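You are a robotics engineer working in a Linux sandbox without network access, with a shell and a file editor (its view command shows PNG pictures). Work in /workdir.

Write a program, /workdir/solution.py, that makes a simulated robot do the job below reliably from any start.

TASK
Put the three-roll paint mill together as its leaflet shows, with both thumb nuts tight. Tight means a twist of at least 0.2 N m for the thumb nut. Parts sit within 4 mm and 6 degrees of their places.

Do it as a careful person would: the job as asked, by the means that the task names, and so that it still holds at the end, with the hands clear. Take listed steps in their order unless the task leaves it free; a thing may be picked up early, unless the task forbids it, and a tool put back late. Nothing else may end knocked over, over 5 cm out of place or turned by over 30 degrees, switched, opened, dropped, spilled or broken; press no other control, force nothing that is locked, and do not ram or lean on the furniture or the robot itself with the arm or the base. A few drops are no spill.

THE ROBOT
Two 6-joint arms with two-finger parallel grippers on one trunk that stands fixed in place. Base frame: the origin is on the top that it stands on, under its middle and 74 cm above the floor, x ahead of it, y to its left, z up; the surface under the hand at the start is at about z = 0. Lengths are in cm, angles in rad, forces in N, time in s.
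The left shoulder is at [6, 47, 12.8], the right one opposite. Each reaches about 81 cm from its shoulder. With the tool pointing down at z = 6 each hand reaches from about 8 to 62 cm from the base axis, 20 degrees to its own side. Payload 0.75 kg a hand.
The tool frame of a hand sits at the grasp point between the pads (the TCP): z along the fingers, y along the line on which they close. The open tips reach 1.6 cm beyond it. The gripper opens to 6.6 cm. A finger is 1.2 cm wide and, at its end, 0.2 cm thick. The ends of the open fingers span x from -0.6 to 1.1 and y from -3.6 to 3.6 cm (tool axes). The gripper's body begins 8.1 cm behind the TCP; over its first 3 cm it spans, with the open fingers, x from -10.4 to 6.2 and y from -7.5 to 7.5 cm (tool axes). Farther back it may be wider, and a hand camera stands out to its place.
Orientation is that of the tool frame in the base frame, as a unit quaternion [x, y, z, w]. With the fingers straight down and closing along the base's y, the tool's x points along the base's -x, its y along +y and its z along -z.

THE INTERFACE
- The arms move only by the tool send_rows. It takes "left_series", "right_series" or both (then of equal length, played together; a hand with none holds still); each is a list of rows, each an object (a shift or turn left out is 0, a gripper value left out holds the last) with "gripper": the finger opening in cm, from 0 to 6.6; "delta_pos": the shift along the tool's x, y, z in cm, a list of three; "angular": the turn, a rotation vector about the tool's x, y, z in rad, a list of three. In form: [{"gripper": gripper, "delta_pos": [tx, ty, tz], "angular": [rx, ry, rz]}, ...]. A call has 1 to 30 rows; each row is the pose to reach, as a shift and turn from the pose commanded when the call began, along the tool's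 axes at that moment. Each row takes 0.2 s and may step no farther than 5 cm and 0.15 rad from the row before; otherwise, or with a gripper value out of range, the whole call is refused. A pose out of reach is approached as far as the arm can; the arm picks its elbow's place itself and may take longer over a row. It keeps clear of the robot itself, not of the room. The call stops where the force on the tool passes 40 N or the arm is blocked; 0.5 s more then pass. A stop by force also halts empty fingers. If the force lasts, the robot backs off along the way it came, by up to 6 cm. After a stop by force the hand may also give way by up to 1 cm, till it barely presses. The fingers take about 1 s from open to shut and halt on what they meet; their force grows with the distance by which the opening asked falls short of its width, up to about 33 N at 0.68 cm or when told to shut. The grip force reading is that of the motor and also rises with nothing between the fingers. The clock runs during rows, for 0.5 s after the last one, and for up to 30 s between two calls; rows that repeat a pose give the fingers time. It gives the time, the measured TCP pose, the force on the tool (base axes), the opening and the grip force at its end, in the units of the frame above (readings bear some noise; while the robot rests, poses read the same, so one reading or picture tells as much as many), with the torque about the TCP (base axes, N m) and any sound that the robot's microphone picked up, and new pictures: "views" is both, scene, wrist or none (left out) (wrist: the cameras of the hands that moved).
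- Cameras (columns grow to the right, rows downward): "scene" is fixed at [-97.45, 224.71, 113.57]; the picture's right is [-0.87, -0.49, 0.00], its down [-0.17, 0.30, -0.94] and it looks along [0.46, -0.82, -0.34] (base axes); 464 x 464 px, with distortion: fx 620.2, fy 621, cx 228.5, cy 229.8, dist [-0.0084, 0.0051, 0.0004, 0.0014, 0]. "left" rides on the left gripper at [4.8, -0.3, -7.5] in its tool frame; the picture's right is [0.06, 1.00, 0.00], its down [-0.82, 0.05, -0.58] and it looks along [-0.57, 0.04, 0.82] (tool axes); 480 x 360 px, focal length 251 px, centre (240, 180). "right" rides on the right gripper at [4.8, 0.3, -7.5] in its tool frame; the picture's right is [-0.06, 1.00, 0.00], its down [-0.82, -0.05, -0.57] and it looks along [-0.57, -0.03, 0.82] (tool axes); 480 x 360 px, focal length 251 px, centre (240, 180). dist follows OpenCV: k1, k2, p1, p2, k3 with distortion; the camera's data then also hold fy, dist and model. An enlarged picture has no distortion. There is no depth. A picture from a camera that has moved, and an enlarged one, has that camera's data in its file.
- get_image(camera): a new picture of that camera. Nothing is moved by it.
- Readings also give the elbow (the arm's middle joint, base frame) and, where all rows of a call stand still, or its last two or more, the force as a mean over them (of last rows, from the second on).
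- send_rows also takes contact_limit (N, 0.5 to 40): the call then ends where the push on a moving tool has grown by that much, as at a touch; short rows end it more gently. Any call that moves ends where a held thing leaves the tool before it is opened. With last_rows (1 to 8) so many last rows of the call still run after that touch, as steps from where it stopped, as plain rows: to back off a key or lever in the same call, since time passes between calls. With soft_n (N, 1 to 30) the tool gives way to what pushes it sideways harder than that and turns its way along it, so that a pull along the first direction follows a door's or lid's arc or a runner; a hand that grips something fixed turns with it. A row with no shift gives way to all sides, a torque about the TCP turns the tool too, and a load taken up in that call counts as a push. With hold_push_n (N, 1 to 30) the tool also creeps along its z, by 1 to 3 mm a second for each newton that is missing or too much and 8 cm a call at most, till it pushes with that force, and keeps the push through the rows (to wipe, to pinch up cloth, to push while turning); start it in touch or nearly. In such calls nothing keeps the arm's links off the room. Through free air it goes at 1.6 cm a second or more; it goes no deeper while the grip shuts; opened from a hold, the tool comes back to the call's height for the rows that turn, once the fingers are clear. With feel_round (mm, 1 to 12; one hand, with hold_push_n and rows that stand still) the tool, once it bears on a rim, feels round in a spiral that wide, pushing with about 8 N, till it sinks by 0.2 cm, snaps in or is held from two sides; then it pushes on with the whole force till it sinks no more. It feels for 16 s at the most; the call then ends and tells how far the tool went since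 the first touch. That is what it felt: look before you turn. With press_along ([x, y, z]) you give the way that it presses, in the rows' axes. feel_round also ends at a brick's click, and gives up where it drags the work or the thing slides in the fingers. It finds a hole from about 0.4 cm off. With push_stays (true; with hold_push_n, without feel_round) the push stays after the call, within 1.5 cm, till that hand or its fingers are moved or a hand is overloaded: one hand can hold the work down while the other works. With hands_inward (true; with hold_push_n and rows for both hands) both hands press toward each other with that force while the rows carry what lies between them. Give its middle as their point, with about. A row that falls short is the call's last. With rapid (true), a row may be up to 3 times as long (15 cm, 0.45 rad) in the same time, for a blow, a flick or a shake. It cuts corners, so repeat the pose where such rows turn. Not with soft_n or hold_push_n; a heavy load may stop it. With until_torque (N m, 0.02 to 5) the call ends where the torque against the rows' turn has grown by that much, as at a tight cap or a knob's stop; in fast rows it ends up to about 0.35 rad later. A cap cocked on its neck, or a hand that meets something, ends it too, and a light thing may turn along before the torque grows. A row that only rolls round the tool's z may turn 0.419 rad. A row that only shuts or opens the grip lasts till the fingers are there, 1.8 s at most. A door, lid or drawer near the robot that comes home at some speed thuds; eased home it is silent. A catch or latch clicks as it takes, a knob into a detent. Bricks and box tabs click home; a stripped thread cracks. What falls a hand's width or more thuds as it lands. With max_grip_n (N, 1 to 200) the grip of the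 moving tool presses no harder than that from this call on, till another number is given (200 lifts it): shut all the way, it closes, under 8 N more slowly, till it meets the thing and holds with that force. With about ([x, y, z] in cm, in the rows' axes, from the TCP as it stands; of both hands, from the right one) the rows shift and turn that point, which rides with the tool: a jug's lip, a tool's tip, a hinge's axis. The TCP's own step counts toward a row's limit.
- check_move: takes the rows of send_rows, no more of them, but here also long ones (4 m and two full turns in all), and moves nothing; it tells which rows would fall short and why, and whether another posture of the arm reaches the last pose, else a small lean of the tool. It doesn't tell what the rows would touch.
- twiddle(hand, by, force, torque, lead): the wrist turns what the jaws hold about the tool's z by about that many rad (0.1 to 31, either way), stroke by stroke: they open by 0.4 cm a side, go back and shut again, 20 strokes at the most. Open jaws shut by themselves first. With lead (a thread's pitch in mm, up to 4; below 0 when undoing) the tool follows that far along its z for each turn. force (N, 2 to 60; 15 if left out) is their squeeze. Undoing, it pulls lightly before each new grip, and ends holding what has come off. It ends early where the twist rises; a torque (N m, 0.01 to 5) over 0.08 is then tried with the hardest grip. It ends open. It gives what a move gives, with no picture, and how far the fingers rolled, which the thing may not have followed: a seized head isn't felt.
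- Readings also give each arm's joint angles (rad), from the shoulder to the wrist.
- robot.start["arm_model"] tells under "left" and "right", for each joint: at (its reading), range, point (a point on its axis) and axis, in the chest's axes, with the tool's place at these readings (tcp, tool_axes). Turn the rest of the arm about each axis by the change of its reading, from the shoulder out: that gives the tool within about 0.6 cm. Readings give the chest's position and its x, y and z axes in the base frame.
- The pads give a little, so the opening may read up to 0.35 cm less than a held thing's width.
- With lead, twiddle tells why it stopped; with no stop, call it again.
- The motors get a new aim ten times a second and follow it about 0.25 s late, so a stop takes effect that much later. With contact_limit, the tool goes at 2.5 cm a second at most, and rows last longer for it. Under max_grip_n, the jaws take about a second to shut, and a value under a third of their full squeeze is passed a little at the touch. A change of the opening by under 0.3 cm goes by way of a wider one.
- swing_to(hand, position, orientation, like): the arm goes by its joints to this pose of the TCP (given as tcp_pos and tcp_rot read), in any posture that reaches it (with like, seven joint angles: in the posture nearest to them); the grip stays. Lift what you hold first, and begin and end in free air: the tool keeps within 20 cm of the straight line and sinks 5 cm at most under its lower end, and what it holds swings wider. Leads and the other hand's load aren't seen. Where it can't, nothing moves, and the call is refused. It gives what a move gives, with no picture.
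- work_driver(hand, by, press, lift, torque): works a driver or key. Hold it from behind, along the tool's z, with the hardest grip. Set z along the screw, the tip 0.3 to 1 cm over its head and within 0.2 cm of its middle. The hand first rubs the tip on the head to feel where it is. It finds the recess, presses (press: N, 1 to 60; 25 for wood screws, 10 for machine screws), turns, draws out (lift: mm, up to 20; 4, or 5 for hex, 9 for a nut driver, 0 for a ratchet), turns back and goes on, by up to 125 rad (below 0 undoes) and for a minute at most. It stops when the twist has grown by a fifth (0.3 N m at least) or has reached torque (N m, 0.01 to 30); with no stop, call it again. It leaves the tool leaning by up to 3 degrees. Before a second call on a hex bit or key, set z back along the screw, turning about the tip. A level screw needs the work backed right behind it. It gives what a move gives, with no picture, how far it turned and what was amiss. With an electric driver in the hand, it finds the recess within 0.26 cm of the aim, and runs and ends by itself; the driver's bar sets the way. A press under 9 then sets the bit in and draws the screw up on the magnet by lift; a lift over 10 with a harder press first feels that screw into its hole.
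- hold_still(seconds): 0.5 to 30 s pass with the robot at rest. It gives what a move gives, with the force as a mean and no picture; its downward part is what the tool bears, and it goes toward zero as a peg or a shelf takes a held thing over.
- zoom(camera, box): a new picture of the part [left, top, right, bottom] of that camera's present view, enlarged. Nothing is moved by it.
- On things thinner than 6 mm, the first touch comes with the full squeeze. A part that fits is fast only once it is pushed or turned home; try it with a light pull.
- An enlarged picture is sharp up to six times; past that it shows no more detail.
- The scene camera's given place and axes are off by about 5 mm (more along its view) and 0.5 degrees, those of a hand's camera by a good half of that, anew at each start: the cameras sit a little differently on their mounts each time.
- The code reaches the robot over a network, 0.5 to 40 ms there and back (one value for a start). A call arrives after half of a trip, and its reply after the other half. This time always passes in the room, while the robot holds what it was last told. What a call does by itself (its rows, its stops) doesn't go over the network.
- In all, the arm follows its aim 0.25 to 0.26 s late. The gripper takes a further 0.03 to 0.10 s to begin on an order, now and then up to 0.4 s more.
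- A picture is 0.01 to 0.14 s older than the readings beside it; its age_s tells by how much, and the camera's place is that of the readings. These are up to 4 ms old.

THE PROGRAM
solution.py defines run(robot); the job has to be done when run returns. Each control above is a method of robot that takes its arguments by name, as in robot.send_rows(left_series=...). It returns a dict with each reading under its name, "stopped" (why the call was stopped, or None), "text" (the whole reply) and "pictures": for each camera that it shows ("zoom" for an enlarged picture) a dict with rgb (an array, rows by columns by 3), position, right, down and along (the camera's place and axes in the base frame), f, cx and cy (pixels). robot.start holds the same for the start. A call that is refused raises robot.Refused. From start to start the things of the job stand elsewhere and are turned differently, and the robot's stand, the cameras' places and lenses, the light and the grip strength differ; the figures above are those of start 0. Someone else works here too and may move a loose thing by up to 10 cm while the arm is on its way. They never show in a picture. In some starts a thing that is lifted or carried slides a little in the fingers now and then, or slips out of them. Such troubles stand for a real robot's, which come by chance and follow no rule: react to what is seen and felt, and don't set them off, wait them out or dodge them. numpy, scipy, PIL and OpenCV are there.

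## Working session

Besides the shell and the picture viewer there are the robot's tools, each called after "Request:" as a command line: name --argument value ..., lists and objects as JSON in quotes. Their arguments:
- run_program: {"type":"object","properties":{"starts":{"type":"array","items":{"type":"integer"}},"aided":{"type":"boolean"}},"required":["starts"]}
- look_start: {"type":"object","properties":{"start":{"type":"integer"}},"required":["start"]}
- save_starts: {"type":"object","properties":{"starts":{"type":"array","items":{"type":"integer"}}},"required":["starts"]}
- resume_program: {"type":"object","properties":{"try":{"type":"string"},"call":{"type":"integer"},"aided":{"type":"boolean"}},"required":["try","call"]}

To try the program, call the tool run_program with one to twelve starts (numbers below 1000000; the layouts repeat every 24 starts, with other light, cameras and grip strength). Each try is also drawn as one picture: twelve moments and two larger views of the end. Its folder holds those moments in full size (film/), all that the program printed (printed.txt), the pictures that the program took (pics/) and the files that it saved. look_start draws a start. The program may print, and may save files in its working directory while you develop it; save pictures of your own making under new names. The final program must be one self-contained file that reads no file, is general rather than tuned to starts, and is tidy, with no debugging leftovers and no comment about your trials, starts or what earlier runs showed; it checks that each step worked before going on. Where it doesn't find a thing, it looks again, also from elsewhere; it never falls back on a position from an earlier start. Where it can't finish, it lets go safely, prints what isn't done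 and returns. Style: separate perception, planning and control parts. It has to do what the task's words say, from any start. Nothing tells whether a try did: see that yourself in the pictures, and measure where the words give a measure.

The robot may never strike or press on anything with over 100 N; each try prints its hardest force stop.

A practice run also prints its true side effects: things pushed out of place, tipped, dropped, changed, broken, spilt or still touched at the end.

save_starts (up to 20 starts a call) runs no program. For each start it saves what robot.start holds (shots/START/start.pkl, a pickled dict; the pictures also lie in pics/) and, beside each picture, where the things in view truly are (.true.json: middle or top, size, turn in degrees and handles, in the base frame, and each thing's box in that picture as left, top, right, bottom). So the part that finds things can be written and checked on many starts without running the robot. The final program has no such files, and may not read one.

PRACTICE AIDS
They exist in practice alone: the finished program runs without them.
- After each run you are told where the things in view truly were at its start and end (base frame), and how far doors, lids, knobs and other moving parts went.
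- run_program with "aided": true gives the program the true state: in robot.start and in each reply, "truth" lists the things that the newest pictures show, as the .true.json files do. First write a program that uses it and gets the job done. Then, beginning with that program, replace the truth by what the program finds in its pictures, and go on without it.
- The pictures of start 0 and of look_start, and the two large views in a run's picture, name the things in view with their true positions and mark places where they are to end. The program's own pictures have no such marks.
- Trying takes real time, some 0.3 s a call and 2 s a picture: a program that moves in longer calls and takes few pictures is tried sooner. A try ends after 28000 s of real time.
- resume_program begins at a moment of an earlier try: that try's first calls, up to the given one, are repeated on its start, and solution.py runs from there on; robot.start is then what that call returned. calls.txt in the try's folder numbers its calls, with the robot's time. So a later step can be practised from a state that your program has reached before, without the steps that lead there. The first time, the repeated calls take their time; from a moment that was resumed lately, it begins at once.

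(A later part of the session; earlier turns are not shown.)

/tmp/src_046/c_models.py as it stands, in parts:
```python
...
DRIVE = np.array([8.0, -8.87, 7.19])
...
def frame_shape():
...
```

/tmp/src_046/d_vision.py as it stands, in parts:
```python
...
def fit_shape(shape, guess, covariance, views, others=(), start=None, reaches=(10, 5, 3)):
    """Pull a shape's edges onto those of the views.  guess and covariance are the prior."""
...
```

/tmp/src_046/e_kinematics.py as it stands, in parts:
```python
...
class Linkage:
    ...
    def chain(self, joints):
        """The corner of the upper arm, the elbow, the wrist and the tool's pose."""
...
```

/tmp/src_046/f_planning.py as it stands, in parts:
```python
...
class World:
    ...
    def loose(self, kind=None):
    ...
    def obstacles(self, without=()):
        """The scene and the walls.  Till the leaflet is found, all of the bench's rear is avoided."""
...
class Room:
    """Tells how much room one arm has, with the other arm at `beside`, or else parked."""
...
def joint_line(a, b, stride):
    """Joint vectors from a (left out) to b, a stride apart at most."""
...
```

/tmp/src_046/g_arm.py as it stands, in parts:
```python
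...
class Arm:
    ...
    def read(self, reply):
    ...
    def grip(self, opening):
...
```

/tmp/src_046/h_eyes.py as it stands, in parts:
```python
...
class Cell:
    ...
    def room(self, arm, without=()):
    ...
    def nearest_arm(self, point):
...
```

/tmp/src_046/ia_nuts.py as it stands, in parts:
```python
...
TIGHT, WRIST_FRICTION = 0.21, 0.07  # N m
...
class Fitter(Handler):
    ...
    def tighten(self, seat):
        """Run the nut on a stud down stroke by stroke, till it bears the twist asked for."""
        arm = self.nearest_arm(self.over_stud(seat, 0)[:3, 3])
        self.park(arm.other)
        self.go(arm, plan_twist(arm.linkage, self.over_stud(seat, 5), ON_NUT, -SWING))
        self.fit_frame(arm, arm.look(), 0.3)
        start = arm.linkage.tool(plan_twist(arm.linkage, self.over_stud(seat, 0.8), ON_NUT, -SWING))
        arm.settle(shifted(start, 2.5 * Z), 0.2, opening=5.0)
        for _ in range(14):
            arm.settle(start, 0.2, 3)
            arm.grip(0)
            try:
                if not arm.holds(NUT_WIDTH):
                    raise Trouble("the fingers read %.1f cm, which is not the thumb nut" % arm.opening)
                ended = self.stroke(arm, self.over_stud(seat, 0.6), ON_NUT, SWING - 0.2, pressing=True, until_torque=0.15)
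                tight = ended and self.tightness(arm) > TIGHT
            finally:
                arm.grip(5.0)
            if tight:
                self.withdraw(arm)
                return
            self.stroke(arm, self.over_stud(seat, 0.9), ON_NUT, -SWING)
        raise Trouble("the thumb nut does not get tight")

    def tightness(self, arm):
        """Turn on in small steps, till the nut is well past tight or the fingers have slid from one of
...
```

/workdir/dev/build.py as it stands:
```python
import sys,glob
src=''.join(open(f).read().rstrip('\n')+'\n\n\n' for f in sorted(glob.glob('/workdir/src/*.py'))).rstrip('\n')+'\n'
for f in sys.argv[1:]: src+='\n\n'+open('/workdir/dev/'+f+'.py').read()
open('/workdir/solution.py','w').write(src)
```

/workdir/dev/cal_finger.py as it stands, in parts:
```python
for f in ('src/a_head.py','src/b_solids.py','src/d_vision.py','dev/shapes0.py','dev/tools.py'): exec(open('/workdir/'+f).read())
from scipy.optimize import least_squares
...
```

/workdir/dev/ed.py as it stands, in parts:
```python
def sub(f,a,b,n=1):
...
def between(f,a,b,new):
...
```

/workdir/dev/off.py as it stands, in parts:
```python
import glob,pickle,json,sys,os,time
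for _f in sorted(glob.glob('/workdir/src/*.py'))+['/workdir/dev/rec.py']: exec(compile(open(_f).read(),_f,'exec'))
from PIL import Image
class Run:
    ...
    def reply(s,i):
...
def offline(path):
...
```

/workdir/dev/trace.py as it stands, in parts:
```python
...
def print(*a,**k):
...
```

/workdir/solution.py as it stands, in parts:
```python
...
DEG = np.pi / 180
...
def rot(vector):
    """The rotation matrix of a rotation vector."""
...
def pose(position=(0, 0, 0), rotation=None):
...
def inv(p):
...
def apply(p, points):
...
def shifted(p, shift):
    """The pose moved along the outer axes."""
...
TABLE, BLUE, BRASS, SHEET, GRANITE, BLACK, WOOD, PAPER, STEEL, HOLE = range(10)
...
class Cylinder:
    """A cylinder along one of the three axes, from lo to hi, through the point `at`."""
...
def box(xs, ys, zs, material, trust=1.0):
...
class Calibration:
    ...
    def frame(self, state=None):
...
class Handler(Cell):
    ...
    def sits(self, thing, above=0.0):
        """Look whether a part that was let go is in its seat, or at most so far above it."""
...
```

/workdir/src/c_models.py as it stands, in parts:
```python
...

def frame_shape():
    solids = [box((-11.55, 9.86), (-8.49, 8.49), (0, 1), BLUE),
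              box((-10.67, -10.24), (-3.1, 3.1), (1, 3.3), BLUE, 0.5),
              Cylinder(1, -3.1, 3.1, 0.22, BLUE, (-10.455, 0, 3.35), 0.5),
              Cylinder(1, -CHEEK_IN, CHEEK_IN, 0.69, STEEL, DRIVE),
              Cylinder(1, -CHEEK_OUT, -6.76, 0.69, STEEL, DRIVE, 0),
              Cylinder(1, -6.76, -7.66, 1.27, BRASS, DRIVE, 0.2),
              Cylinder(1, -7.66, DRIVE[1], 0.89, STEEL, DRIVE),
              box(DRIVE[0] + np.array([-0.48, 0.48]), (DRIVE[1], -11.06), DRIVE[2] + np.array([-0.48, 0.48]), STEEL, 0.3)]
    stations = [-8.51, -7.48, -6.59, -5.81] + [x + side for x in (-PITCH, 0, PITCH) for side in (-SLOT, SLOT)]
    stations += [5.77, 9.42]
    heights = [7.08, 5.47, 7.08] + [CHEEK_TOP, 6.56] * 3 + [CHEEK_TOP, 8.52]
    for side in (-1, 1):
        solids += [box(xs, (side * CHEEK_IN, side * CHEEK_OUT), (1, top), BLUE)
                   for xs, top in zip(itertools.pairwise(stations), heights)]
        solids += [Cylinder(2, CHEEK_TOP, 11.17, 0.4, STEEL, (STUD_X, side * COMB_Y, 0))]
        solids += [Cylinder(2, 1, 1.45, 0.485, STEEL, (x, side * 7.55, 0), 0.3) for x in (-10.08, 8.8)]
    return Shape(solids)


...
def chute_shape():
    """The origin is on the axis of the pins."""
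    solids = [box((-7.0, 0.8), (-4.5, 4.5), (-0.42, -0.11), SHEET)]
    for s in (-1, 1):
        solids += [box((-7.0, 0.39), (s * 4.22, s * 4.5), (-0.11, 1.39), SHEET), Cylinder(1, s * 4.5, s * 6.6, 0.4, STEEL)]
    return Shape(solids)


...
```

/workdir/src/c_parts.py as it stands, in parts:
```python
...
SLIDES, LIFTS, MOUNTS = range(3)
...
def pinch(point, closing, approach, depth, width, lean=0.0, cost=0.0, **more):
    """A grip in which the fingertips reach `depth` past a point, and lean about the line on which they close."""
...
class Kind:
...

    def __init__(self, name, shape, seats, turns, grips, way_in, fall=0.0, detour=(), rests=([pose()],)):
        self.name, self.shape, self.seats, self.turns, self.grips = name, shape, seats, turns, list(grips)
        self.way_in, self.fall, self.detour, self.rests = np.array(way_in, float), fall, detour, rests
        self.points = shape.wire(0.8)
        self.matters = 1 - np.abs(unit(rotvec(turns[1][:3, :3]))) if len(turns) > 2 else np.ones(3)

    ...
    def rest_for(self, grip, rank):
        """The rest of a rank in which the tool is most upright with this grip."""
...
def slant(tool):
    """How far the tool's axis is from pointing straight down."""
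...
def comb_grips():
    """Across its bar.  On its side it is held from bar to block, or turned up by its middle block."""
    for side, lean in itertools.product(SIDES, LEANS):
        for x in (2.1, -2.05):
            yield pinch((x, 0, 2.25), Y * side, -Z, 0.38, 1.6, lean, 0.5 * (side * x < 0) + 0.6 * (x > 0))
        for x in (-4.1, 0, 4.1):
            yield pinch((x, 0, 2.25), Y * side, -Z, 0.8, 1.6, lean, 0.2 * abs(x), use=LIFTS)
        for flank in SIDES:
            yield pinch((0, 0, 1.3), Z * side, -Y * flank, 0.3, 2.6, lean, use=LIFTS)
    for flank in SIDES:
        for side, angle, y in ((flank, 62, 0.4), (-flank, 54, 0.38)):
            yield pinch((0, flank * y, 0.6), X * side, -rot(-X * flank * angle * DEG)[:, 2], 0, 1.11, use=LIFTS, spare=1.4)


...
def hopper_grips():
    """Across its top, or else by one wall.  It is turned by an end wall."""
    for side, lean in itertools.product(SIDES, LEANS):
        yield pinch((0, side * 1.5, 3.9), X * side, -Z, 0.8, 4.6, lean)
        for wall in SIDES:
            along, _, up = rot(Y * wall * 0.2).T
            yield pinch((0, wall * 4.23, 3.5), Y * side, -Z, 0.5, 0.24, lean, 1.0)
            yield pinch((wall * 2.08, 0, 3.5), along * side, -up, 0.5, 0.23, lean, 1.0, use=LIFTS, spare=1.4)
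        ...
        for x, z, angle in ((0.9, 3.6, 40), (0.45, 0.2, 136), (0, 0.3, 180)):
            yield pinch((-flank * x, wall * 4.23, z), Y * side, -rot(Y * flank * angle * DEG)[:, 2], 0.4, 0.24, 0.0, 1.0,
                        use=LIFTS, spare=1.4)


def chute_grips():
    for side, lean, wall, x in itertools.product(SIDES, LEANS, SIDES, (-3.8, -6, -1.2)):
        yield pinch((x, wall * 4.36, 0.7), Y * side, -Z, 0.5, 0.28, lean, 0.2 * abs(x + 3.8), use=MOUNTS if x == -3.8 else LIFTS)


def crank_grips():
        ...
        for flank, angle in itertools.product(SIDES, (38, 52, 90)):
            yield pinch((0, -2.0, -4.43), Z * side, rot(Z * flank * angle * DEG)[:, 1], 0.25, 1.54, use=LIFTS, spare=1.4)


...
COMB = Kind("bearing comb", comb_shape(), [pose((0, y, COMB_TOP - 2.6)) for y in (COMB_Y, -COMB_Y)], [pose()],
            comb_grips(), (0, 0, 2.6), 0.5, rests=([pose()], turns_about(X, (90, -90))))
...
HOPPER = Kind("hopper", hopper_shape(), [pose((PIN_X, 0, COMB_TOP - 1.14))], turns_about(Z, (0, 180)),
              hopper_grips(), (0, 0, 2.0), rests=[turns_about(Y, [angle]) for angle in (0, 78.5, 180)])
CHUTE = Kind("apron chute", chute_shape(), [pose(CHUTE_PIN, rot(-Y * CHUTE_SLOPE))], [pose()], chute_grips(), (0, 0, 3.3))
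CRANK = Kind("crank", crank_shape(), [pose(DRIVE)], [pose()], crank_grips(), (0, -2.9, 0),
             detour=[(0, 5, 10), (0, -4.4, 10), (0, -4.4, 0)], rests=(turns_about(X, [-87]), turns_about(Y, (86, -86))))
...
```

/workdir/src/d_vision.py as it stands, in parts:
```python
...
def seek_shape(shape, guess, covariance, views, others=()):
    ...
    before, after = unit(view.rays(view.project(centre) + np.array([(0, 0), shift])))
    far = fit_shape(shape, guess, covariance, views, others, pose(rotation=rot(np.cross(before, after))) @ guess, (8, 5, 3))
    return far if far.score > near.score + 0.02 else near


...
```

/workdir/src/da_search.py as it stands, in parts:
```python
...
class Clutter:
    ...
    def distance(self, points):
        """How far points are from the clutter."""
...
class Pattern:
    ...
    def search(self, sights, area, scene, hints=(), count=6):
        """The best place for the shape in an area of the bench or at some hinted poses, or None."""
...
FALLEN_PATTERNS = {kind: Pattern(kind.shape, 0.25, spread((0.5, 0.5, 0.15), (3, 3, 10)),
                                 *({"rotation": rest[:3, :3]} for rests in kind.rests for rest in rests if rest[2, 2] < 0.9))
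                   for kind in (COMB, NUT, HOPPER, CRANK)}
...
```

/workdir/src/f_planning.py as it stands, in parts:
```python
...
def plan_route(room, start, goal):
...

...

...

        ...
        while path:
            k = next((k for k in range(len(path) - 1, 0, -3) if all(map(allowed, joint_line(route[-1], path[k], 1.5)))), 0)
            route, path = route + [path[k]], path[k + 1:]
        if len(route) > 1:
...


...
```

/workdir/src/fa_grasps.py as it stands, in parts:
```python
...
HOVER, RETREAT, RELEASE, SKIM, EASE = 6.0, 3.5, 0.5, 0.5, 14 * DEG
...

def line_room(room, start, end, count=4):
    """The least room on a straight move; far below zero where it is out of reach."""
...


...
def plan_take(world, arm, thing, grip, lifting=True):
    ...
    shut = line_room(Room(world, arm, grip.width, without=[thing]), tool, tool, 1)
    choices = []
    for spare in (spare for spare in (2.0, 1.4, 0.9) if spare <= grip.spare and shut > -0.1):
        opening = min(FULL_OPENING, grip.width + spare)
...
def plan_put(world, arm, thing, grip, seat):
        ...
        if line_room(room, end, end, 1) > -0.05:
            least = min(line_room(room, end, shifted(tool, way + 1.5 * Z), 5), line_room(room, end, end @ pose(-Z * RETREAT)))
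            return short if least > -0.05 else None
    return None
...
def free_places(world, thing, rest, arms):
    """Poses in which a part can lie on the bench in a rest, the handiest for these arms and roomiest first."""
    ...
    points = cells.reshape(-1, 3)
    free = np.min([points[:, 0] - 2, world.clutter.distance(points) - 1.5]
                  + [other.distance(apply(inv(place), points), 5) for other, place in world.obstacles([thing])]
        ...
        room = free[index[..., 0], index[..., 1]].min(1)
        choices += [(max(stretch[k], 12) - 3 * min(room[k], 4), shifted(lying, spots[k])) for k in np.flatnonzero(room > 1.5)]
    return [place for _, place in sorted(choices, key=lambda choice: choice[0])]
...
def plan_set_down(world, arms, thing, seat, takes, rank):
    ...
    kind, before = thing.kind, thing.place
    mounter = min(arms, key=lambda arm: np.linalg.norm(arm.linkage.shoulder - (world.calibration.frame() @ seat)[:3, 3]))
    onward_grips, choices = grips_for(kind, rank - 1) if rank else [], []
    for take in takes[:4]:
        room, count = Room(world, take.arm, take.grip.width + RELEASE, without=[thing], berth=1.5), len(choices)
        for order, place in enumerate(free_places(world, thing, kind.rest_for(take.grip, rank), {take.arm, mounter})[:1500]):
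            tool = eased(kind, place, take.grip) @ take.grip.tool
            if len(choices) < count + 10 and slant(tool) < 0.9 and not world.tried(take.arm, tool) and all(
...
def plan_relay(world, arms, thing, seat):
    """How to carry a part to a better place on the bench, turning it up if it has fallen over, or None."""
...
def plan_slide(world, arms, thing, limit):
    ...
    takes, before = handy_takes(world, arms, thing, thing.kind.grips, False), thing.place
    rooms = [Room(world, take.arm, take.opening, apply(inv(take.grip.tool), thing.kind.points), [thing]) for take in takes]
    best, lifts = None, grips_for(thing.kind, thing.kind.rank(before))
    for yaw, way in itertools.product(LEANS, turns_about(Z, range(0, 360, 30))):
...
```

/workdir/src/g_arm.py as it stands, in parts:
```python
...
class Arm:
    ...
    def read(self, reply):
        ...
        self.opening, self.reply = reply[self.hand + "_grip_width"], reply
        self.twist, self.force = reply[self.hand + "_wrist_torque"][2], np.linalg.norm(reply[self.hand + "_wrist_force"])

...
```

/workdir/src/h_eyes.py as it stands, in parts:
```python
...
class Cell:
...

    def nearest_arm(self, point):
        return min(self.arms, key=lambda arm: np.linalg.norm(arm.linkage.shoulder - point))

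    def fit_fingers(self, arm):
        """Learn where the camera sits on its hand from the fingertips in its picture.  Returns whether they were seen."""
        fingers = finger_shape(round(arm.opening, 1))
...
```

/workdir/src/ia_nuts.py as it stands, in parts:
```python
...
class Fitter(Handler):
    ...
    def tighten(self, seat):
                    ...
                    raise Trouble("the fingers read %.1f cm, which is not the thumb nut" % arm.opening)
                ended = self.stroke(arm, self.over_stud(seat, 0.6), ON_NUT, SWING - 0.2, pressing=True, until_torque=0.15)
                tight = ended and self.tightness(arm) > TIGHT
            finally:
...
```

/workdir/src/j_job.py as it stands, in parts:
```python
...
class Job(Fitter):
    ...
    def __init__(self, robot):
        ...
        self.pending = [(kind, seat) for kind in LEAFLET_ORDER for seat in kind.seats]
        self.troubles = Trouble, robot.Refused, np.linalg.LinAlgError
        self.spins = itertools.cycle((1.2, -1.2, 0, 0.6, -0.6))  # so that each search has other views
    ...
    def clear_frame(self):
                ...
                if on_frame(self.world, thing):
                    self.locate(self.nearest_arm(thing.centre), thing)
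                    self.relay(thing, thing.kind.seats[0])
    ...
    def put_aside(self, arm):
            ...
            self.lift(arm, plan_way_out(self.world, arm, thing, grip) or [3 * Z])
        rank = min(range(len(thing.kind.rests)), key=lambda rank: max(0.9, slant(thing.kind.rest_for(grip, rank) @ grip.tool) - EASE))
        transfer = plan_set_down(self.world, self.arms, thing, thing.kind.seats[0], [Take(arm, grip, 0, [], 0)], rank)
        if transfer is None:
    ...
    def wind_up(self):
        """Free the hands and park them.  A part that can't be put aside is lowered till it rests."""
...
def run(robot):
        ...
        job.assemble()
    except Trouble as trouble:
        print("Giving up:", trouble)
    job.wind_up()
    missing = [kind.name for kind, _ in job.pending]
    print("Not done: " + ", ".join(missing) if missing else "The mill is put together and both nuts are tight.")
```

```bash
cd /workdir && cat > /tmp/e.py <<'E'
exec(open('dev/ed.py').read())
sub('c_models.py','''              box(DRIVE[0] + np.array([-0.48, 0.48]), (DRIVE[1], -11.06), DRIVE[2] + np.array([-0.48, 0.48]), STEEL, 0.3)]''',
'''              box(DRIVE[0] + square, (DRIVE[1], -11.06), DRIVE[2] + square, STEEL, 0.3)]''')
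sub('c_models.py','''def frame_shape():
''','''def frame_shape():
    square = np.array([-0.48, 0.48])
''')
sub('c_models.py','''(-0.11, 1.39), SHEET), Cylinder(1,''','''(-0.11, 1.39), SHEET),
                   Cylinder(1,''')
sub('c_parts.py','''            yield pinch((0, flank * y, 0.6), X * side, -rot(-X * flank * angle * DEG)[:, 2], 0, 1.11, use=LIFTS, spare=1.4)''',
'''            approach = -rot(-X * flank * angle * DEG)[:, 2]
            yield pinch((0, flank * y, 0.6), X * side, approach, 0, 1.11, use=LIFTS, spare=1.4)''')
sub('c_parts.py','''            yield pinch((-flank * x, wall * 4.23, z), Y * side, -rot(Y * flank * angle * DEG)[:, 2], 0.4, 0.24, 0.0, 1.0,
                        use=LIFTS, spare=1.4)''','''            approach = -rot(Y * flank * angle * DEG)[:, 2]
            yield pinch((-flank * x, wall * 4.23, z), Y * side, approach, 0.4, 0.24, 0.0, 1.0, use=LIFTS, spare=1.4)''')
sub('c_parts.py','''0.2 * abs(x + 3.8), use=MOUNTS''','''0.2 * abs(x + 3.8),
                    use=MOUNTS''')
sub('c_parts.py','''            yield pinch((0, -2.0, -4.43), Z * side, rot(Z * flank * angle * DEG)[:, 1], 0.25, 1.54, use=LIFTS, spare=1.4)''',
'''            approach = rot(Z * flank * angle * DEG)[:, 1]
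            yield pinch((0, -2.0, -4.43), Z * side, approach, 0.25, 1.54, use=LIFTS, spare=1.4)''')
sub('c_parts.py','''[pose()], chute_grips(), (0, 0, 3.3))''','''[pose()],
             chute_grips(), (0, 0, 3.3))''')
sub('d_vision.py','''    far = fit_shape(shape, guess, covariance, views, others, pose(rotation=rot(np.cross(before, after))) @ guess, (8, 5, 3))''',
'''    slid = pose(rotation=rot(np.cross(before, after))) @ guess
    far = fit_shape(shape, guess, covariance, views, others, slid, (8, 5, 3))''')
sub('da_search.py','''for rests in kind.rests for rest in rests if rest[2, 2] < 0.9))''','''for rest in sum(kind.rests, []) if rest[2, 2] < 0.9))''')
sub('f_planning.py','''            k = next((k for k in range(len(path) - 1, 0, -3) if all(map(allowed, joint_line(route[-1], path[k], 1.5)))), 0)
''','''            ahead = range(len(path) - 1, 0, -3)
            k = next((k for k in ahead if all(map(allowed, joint_line(route[-1], path[k], 1.5)))), 0)
''')
sub('fa_grasps.py','''shifted(tool, way + 1.5 * Z), 5), line_room''','''shifted(tool, way + 1.5 * Z), 5),
                        line_room''')
between('fa_grasps.py','''    free = np.min([points''','''    choices = []
    for turn in turns_about''','''    reserved = [(kind.shape, shifted(frame @ kind.seats[0], -2 * Z)) for kind in (CHUTE, CRANK)]
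    others = [other.distance(apply(inv(place), points), 5) for other, place in world.obstacles([thing]) + reserved]
    free = np.min([points[:, 0] - 2, world.clutter.distance(points) - 1.5, *others], axis=0).reshape(cells.shape[:2])
    spots = cells[12:-12:2, 12:-12:2].reshape(-1, 3) * [1, 1, 0]
    stretch = np.abs(cdist(spots[:, :2], [arm.linkage.shoulder[:2] for arm in arms]) - 36).max(1)
''')
sub('fa_grasps.py','''        choices += [(max(stretch[k], 12) - 3 * min(room[k], 4), shifted(lying, spots[k])) for k in np.flatnonzero(room > 1.5)]''',
'''        costs = np.maximum(stretch, 12) - 3 * np.minimum(room, 4)
        choices += [(costs[k], shifted(lying, spots[k])) for k in np.flatnonzero(room > 1.5)]''')
sub('fa_grasps.py','''    mounter = min(arms, key=lambda arm: np.linalg.norm(arm.linkage.shoulder - (world.calibration.frame() @ seat)[:3, 3]))
''','''    mounter = nearest(arms, (world.calibration.frame() @ seat)[:3, 3])
''')
sub('fa_grasps.py','''        for order, place in enumerate(free_places(world, thing, kind.rest_for(take.grip, rank), {take.arm, mounter})[:1500]):
''','''        places = free_places(world, thing, kind.rest_for(take.grip, rank), [take.arm, mounter])
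        for order, place in enumerate(places[:1500]):
''')
sub('fa_grasps.py','''def line_room(''','''def nearest(arms, point):
    return min(arms, key=lambda arm: np.linalg.norm(arm.linkage.shoulder - point))


def line_room(''')
sub('h_eyes.py','''    def nearest_arm(self, point):
        return min(self.arms, key=lambda arm: np.linalg.norm(arm.linkage.shoulder - point))

''','')
import glob
for f in glob.glob('src/*.py'):
    s=open(f).read(); open(f,'w').write(s.replace('self.nearest_arm(','nearest(self.arms, '))
sub('fa_grasps.py','''    rooms = [Room(world, take.arm, take.opening, apply(inv(take.grip.tool), thing.kind.points), [thing]) for take in takes]''',
'''    rooms = [Room(world, take.arm, take.opening, apply(inv(take.grip.tool), thing.kind.points), [thing])
             for take in takes]''')
sub('g_arm.py','''        self.twist, self.force = reply[self.hand + "_wrist_torque"][2], np.linalg.norm(reply[self.hand + "_wrist_force"])''',
'''        self.twist = reply[self.hand + "_wrist_torque"][2]
        self.force = np.linalg.norm(reply[self.hand + "_wrist_force"])''')
sub('h_eyes.py','''"""Learn where the camera sits on its hand from the fingertips in its picture.  Returns whether they were seen."""''','''"""Learn from the fingertips in a picture where the camera sits.  Returns whether they were seen."""''')
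sub('ia_nuts.py','''SWING - 0.2, pressing=True, until_torque=0.15)''','''SWING - 0.2,
                                    pressing=True, until_torque=0.15)''')
sub('j_job.py','''        rank = min(range(len(thing.kind.rests)), key=lambda rank: max(0.9, slant(thing.kind.rest_for(grip, rank) @ grip.tool) - EASE))
''','''        slants = [slant(thing.kind.rest_for(grip, rank) @ grip.tool) for rank in range(len(thing.kind.rests))]
        rank = np.argmin(np.maximum(slants, 0.9 + EASE))
''')
E
python3 /tmp/e.py; python3 dev/build.py; awk 'length>120 {print FILENAME":"FNR": "$0}' src/*.py; python3 -m pyflakes solution.py 2>&1 | head; cat > /tmp/b3.py <<'E'
exec(open('/workdir/dev/off.py').read())
c=offline('045_start17/ck3'); w=c.world
for kind in (COMB,CRANK,HOPPER):
    th=w.loose(kind)[0]; r=plan_relay(w,c.arms,th,kind.seats[0]); print(kind.name,r and r.place[:3,3])
E
python3 /tmp/b3.py; python3 /tmp/b1.py | grep -v was
```

```text
python3.13: No module named pyflakes
bearing comb [12.  0.  0.]
crank [ 26.   -29.88   0.2 ]
hopper [  8. -22.   0.]
044_start14 black-gear roll left slant 33 [ 0.3  0.5 -0.6] 5.4 1.0 [[0.0, 0.0, 11.0]] [-0.26  0.49 -0.83]
045_start19 black-gear roll left slant 0 [ 0.   0.3 -0.7] 6.0 0.0 [[0.0, 0.0, 5.0]] [ 0.  0. -1.]
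045_start17 black-gear roll left slant 1 [ 0.   0.3 -0.7] 6.0 0.0 [[0.0, 0.0, 5.0]] [-0.02 -0.01 -1.  ]
041_start10 two-gear roll left slant 3 [ 0.   0.4 -0.7] 6.0 0.0 [[0.0, 0.0, 5.0]] [ 0.05 -0.01 -1.  ]
041_start4 black-gear roll left slant 14 [ 0.2  0.3 -0.7] 5.4 0.2 [[0.0, 0.0, 5.0]] [ 0.26 -0.03 -0.97]
041_start4 apron chute right slant 0 [-3.8  4.4  0.2] 2.2800000000000002 0.0 [[0.0, 0.0, 5.0]] [ 0.01  0.   -1.  ]
```

```bash
cd /workdir && python3 dev/build.py && wc -l solution.py && cp solution.py /tmp/final_v1.py && cp -r src /tmp/src_049 && grep -n -i -E "truth|open\(|pickle|/workdir" solution.py
```

```text
2453 solution.py
```

Request:
run_program --starts '[20,21,22,23]'

```text
start 20: the program ran to its end; ended at 1480 s after 883 calls; force stops 0; side effects: none; picture: runs/049_start20/film.png
truly, at the start (base frame, cm): two-gear roll middle [34.9, 17.5, 3.4], turned -90.0 degrees; brass-gear roll middle [10.9, 13.4, 2.3], turned 112.0 degrees; black-gear roll middle [31.8, -3.9, 3.2], turned -156.0 degrees; bearing comb middle [49.4, -12.3, 1.9], turned -179.0 degrees; bearing comb middle [27.1, -23.8, 1.9], turned -98.0 degrees; steel hopper middle [45.0, -25.3, 2.0], turned 35.0 degrees; steel apron chute middle [60.5, -45.0, 0.9], turned -64.0 degrees; roll mill crank middle [33.4, -34.0, 5.1], turned 90.0 degrees; thumb nut middle [34.8, -16.5, 0.8], turned 150.0 degrees; thumb nut middle [43.9, -38.8, 0.8], turned -95.0 degrees; piston middle [32.4, 32.5, 4.1], turned -90.0 degrees; leaflet middle [64.3, -6.0, 13.3], turned -90.0 degrees
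truly, at the end (base frame, cm): two-gear roll middle [33.5, -4.1, 7.3], turned -90.0 degrees; brass-gear roll middle [37.5, -4.4, 7.3], turned -90.0 degrees; black-gear roll middle [29.3, -3.3, 7.3], turned -90.0 degrees; bearing comb middle [33.4, 1.7, 9.8], turned -90.0 degrees; bearing comb middle [33.4, -9.6, 9.8], turned -90.0 degrees; steel hopper middle [35.7, -3.9, 11.5], turned 90.0 degrees; steel apron chute middle [23.4, -3.9, 4.9], turned -90.0 degrees; roll mill crank middle [41.4, -15.2, 5.1], turned 85.0 degrees; thumb nut middle [31.3, 1.6, 11.3], turned 81.0 degrees; thumb nut middle [31.3, -9.6, 11.3], turned -154.0 degrees; steel barrel middle [33.4, 40.5, 3.1], turned -90.0 degrees; brass screw cap middle [24.4, 41.0, 0.8], turned 90.0 degrees; piston middle [32.4, 32.5, 4.1], turned -90.0 degrees; palm knob middle [23.9, 34.0, 1.2], turned 90.0 degrees; leaflet middle [59.8, 53.0, 13.3], turned -90.0 degrees
In place: two-gear roll
In place: brass-gear roll
In place: black-gear roll
In place: bearing comb
In place: bearing comb
In place: thumb nut
In place: thumb nut
In place: hopper
In place: apron chute
In place: crank
The mill is put together and both nuts are tight.

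start 21: the program ran to its end; ended at 1232 s after 789 calls; force stops 0; side effects: none; picture: runs/049_start21/film.png
truly, at the start (base frame, cm): two-gear roll middle [34.9, 17.5, 3.4], turned -90.0 degrees; brass-gear roll middle [15.2, -2.9, 2.3], turned -49.0 degrees; black-gear roll middle [47.5, -2.4, 2.0], turned -108.0 degrees; bearing comb middle [14.3, -24.3, 1.9], turned -95.0 degrees; bearing comb middle [34.8, -20.3, 1.9], turned -92.0 degrees; steel hopper middle [47.1, -23.8, 2.0], turned -119.0 degrees; steel apron chute middle [40.7, -47.8, 0.9], turned 48.0 degrees; roll mill crank middle [33.4, -34.0, 5.1], turned 90.0 degrees; thumb nut middle [14.4, -30.7, 0.8], turned -143.0 degrees; thumb nut middle [24.4, -27.8, 0.8], turned 163.0 degrees; steel barrel middle [33.4, 40.5, 3.1], turned -90.0 degrees; brass screw cap middle [24.4, 41.0, 0.8], turned 90.0 degrees; piston middle [32.4, 32.5, 4.1], turned -90.0 degrees; palm knob middle [23.9, 34.0, 1.2], turned 90.0 degrees; brass nozzle middle [23.9, 69.2, 2.9], turned -90.0 degrees; leaflet middle [59.8, 53.0, 13.3], turned -90.0 degrees
truly, at the end (base frame, cm): two-gear roll middle [33.4, -4.0, 7.3], turned -90.0 degrees; brass-gear roll middle [37.5, -4.5, 7.3], turned -90.0 degrees; black-gear roll middle [29.3, -3.4, 7.3], turned -90.0 degrees; bearing comb middle [33.4, -9.6, 9.8], turned -90.0 degrees; bearing comb middle [33.4, 1.7, 9.8], turned -90.0 degrees; steel hopper middle [35.6, -3.9, 11.5], turned -90.0 degrees; steel apron chute middle [23.4, -4.0, 4.9], turned -90.0 degrees; roll mill crank middle [41.4, -15.2, 5.1], turned 101.0 degrees; thumb nut middle [31.3, -9.6, 11.3], turned 73.0 degrees; thumb nut middle [31.3, 1.6, 11.3], turned 35.0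 degrees; steel barrel middle [33.4, 40.5, 3.1], turned -90.0 degrees; brass screw cap middle [24.4, 41.0, 0.8], turned 90.0 degrees; piston middle [32.4, 32.5, 4.1], turned -90.0 degrees; leaflet middle [59.8, 53.0, 13.3], turned -90.0 degrees; palm knob middle [23.9, 34.0, 1.2], turned 90.0 degrees
In place: two-gear roll
In place: brass-gear roll
In place: black-gear roll
In place: bearing comb
In place: bearing comb
In place: thumb nut
In place: thumb nut
In place: hopper
In place: apron chute
In place: crank
The mill is put together and both nuts are tight.

start 22: the program ran to its end; ended at 1429 s after 862 calls; force stops 0; side effects: none; picture: runs/049_start22/film.png
truly, at the start (base frame, cm): two-gear roll middle [42.5, 26.0, 2.3], turned 177.0 degrees; brass-gear roll middle [44.3, 9.7, 2.3], turned -5.0 degrees; black-gear roll middle [19.9, 18.9, 2.0], turned 106.0 degrees; bearing comb middle [16.4, -14.3, 1.9], turned 130.0 degrees; bearing comb middle [29.5, -19.6, 1.9], turned 39.0 degrees; steel hopper middle [43.4, -20.3, 2.0], turned 155.0 degrees; steel apron chute middle [54.7, -40.7, 0.9], turned -118.0 degrees; roll mill crank middle [33.4, -34.0, 5.1], turned 90.0 degrees; thumb nut middle [40.0, -29.0, 0.8], turned -152.0 degrees; thumb nut middle [17.2, -37.4, 0.8], turned 13.0 degrees; piston middle [32.4, 32.5, 4.1], turned -90.0 degrees; leaflet middle [65.0, -2.3, 13.3], turned -91.0 degrees; palm knob middle [23.9, 34.0, 1.2], turned 90.0 degrees; steel barrel middle [33.4, 40.5, 3.1], turned -90.0 degrees; brass screw cap middle [24.4, 41.0, 0.8], turned 90.0 degrees
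truly, at the end (base frame, cm): two-gear roll middle [33.4, -4.2, 7.3], turned -90.0 degrees; brass-gear roll middle [37.5, -4.5, 7.3], turned -90.0 degrees; black-gear roll middle [29.3, -3.5, 7.3], turned -90.0 degrees; bearing comb middle [33.4, -9.6, 9.8], turned -89.0 degrees; bearing comb middle [33.5, 1.6, 9.8], turned -90.0 degrees; steel hopper middle [35.6, -4.0, 11.5], turned 90.0 degrees; steel apron chute middle [23.4, -4.0, 4.9], turned -90.0 degrees; roll mill crank middle [41.4, -15.2, 5.1], turned 91.0 degrees; thumb nut middle [31.3, 1.6, 11.3], turned -21.0 degrees; thumb nut middle [31.4, -9.6, 11.3], turned 162.0 degrees; steel barrel middle [33.4, 40.5, 3.1], turned -90.0 degrees; brass screw cap middle [24.4, 41.0, 0.8], turned 90.0 degrees; piston middle [32.4, 32.5, 4.1], turned -90.0 degrees; palm knob middle [23.9, 34.0, 1.2], turned 90.0 degrees; leaflet middle [59.7, 53.0, 13.3], turned -90.0 degrees
In place: two-gear roll
In place: brass-gear roll
Trouble: the black-gear roll does not show where it was
In place: black-gear roll
In place: bearing comb
In place: bearing comb
In place: thumb nut
In place: thumb nut
In place: hopper
In place: apron chute
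In place: crank
The mill is put together and both nuts are tight.

start 23: the program ran to its end; ended at 1339 s after 831 calls; force stops 0; side effects: none; picture: runs/049_start23/film.png
truly, at the start (base frame, cm): two-gear roll middle [34.9, 17.5, 3.4], turned -90.0 degrees; brass-gear roll middle [13.5, 5.6, 2.3], turned -74.0 degrees; black-gear roll middle [52.7, -5.5, 2.0], turned -74.0 degrees; bearing comb middle [13.9, -11.5, 1.9], turned 20.0 degrees; bearing comb middle [18.7, -27.0, 1.9], turned -162.0 degrees; steel hopper middle [47.6, -24.7, 2.0], turned 96.0 degrees; steel apron chute middle [50.2, -41.2, 0.9], turned -5.0 degrees; roll mill crank middle [33.4, -34.0, 5.1], turned 90.0 degrees; thumb nut middle [21.3, -43.3, 0.8], turned -151.0 degrees; thumb nut middle [28.8, -40.0, 0.8], turned -146.0 degrees; steel barrel middle [33.4, 40.5, 3.1], turned -90.0 degrees; leaflet middle [59.8, 53.0, 13.3], turned -90.0 degrees; piston middle [32.4, 32.5, 4.1], turned -90.0 degrees; brass screw cap middle [24.4, 41.0, 0.8], turned 90.0 degrees; palm knob middle [23.9, 34.0, 1.2], turned 90.0 degrees; tube socket middle [40.9, 72.0, 2.1], turned -90.0 degrees
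truly, at the end (base frame, cm): two-gear roll middle [33.5, -3.9, 7.3], turned -90.0 degrees; brass-gear roll middle [37.5, -4.6, 7.3], turned -90.0 degrees; black-gear roll middle [29.3, -3.6, 7.3], turned -90.0 degrees; bearing comb middle [33.4, 1.6, 9.8], turned -90.0 degrees; bearing comb middle [33.5, -9.5, 9.8], turned -90.0 degrees; steel hopper middle [35.7, -3.9, 11.5], turned 90.0 degrees; steel apron chute middle [23.4, -4.0, 4.9], turned -90.0 degrees; roll mill crank middle [41.4, -15.2, 5.1], turned 89.0 degrees; thumb nut middle [31.3, -9.6, 11.3], turned 71.0 degrees; thumb nut middle [31.3, 1.6, 11.3], turned 166.0 degrees; steel barrel middle [33.4, 40.5, 3.1], turned -90.0 degrees; brass screw cap middle [24.4, 41.0, 0.8], turned 90.0 degrees; piston middle [32.4, 32.5, 4.1], turned -90.0 degrees; palm knob middle [23.9, 34.0, 1.2], turned 90.0 degrees; leaflet middle [59.8, 53.0, 13.3], turned -90.0 degrees; brass nozzle middle [23.9, 69.2, 2.9], turned -90.0 degrees
In place: two-gear roll
In place: brass-gear roll
In place: black-gear roll
In place: bearing comb
In place: bearing comb
In place: thumb nut
In place: thumb nut
In place: hopper
Trouble: the apron chute does not show where it was
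In place: apron chute
In place: crank
The mill is put together and both nuts are tight.
```

View /workdir/runs/049_start20/film.png

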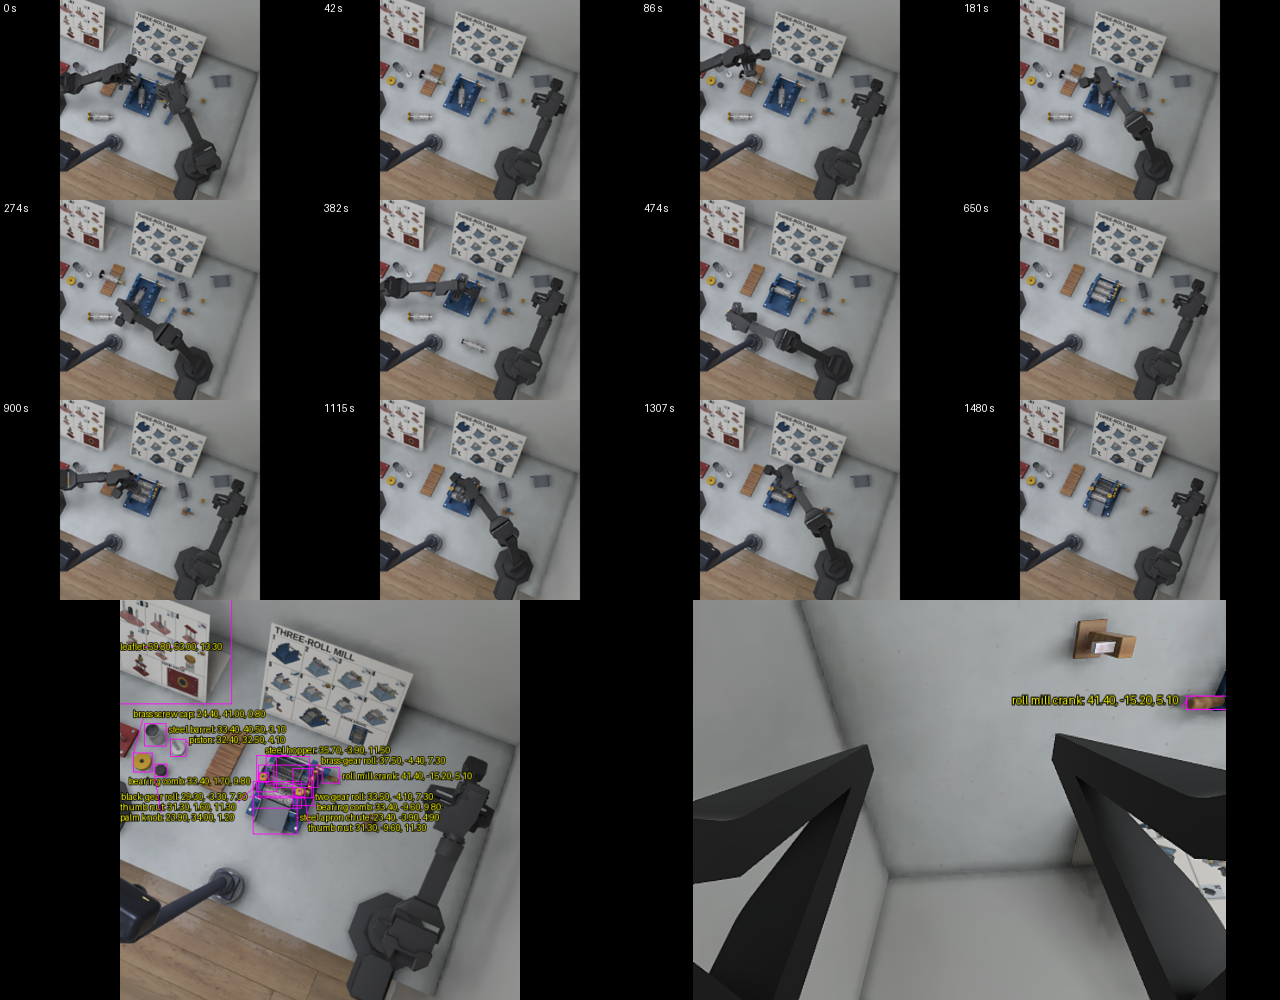

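```bash
cd /workdir && grep -h NOTE runs/04[1245]*/trace.txt | sed 's/^[0-9]* *//' | sed 's/[0-9.]\+/N/g' | sort | uniq -c | sort -rn | head -8 | cut -c1-200; ls runs/049_start20 runs/049_start20/film
```

```text
runs/049_start20:
calls.txt
film
film.png
pics
printed.txt
solution.py

runs/049_start20/film:
00_0s.png
01_42s.png
02_86s.png
03_181s.png
04_274s.png
05_382s.png
06_474s.png
07_650s.png
08_900s.png
09_1115s.png
10_1307s.png
11_1480s.png
```

```bash
cd /workdir && cat > /tmp/e.py <<'E'
exec(open('dev/ed.py').read())
sub('ia_nuts.py','''        for _ in range(14):
''','''        needed = itertools.chain([1.3 * TIGHT, 1.15 * TIGHT], itertools.repeat(TIGHT))  # with a margin, if it can be had
        for _ in range(14):
''')
sub('ia_nuts.py','''self.tightness(arm) > TIGHT
''','''self.tightness(arm) > next(needed)
''')
sub('j_job.py','''Trouble, robot.Refused, np.linalg.LinAlgError''','''Trouble, robot.Refused, ValueError  # the last from a fit that has nothing to go by''')
sub('j_job.py','''    except Trouble as trouble:
        print("Giving up:", trouble)
    job.wind_up()
    missing = [kind.name for kind, _ in job.pending]
    print("Not done: " + ", ".join(missing) if missing else "The mill is put together and both nuts are tight.")''',
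'''    except Exception as trouble:  # whatever it is, the hands have to let go safely
        print("Giving up:", trouble)
    job.wind_up()
    missing = [kind.name for kind, _ in job.pending]
    print("Not done: " + ", ".join(missing) if missing else "The mill is put together and both nuts are tight.")''')
E
python3 /tmp/e.py; awk 'length>120 {print FILENAME":"FNR": "$0}' src/*.py; cat > /tmp/b4.py <<'E'
exec(open('/workdir/dev/off.py').read())
import re,collections
C=collections.Counter()
for f in glob.glob('runs/04[1245]*/log.pkl'):
    R=Run(f.split('/')[1])
    for n,kw,r in R.log:
        for k,v in r.items():
            if k not in ('truth','pictures') and re.search('sound|crack|thud|click|micro',k+(v if isinstance(v,str) else '')): C[f.split('/')[1],k,str(v)[-60:]]+=1
print(len(C),list(C.items())[:8]); print([k for k in R.log[5][2]])
E
python3 /tmp/b4.py; cat dev/rec.py | head -30; python3 dev/build.py rec trace
```

```text
src/ia_nuts.py:47:         needed = itertools.chain([1.3 * TIGHT, 1.15 * TIGHT], itertools.repeat(TIGHT))  # with a margin, if it can be had
0 []
['stopped', 'text', 'time', 'left_tcp_pos', 'left_tcp_rot', 'left_wrist_force', 'left_wrist_torque', 'left_grip_width', 'left_gripper_force', 'left_joint angles', 'left_elbow', 'right_tcp_pos', 'right_tcp_rot', 'right_wrist_force', 'right_wrist_torque', 'right_grip_width', 'right_gripper_force', 'right_joint angles', 'right_elbow', "right joints allow a turn about the tool's z of", 'chest position', 'chest axes', 'truth', 'pictures']
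import pickle, time, traceback
np.set_printoptions(suppress=True, precision=2, linewidth=200)
LOG=[]; TRUTH={}; NOTES=[]
class Recorder:
    def __init__(s, robot):
        s._r=robot; s.start=robot.start; s.Refused=robot.Refused; s._keep('start',{},robot.start)
    def _keep(s,name,kw,r):
        d={k:v for k,v in r.items() if k!='pictures'}
        d['pictures']={c:{k:v for k,v in p.items() if k!='rgb'} for c,p in (r.get('pictures') or {}).items()}
        LOG.append((name,kw,d))
        for t in r.get('truth') or []:
            c=np.array(t['centre']); L=TRUTH.setdefault(t['name'],[])
            if t['name'] in('bearing comb','thumb nut'): L[:]=[o for o in L if np.linalg.norm(c-o['centre'])>1.5]+[t]
            else: L[:]=[t]
    def __getattr__(s,name):
        def call(**kw):
            r=getattr(s._r,name)(**kw); s._keep(name,kw,r); return r
        return call
def note(tag,**kw): NOTES.append((len(LOG)-1,tag,kw))
TRUE_NAMES={'two-gear roll':'two-gear roll','brass-gear roll':'brass-gear roll','black-gear roll':'black-gear roll','bearing comb':'bearing comb','thumb nut':'thumb nut','hopper':'steel hopper','apron chute':'steel apron chute','crank':'roll mill crank'}
def true_pose(kind,t):
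    return pose(t['centre'],rot(Z*np.radians(t['yaw']+(90 if kind is not CRANK else -90))))@pose(-kind.shape.centre)
def last_truth(kind,near=None):
    L=[t for t in LOG[-1][2].get('truth') or [] if t['name']==TRUE_NAMES[kind.name]]
    if near is not None: L.sort(key=lambda t:np.linalg.norm(np.array(t['centre'])-near))
    return L[0] if L else None
def fmt(p): return '%s %s'%(p[:3,3],np.degrees(rotvec(p[:3,:3])).round(1))
def recorded(f):
    def run(robot):
        t=time.process_time()
```

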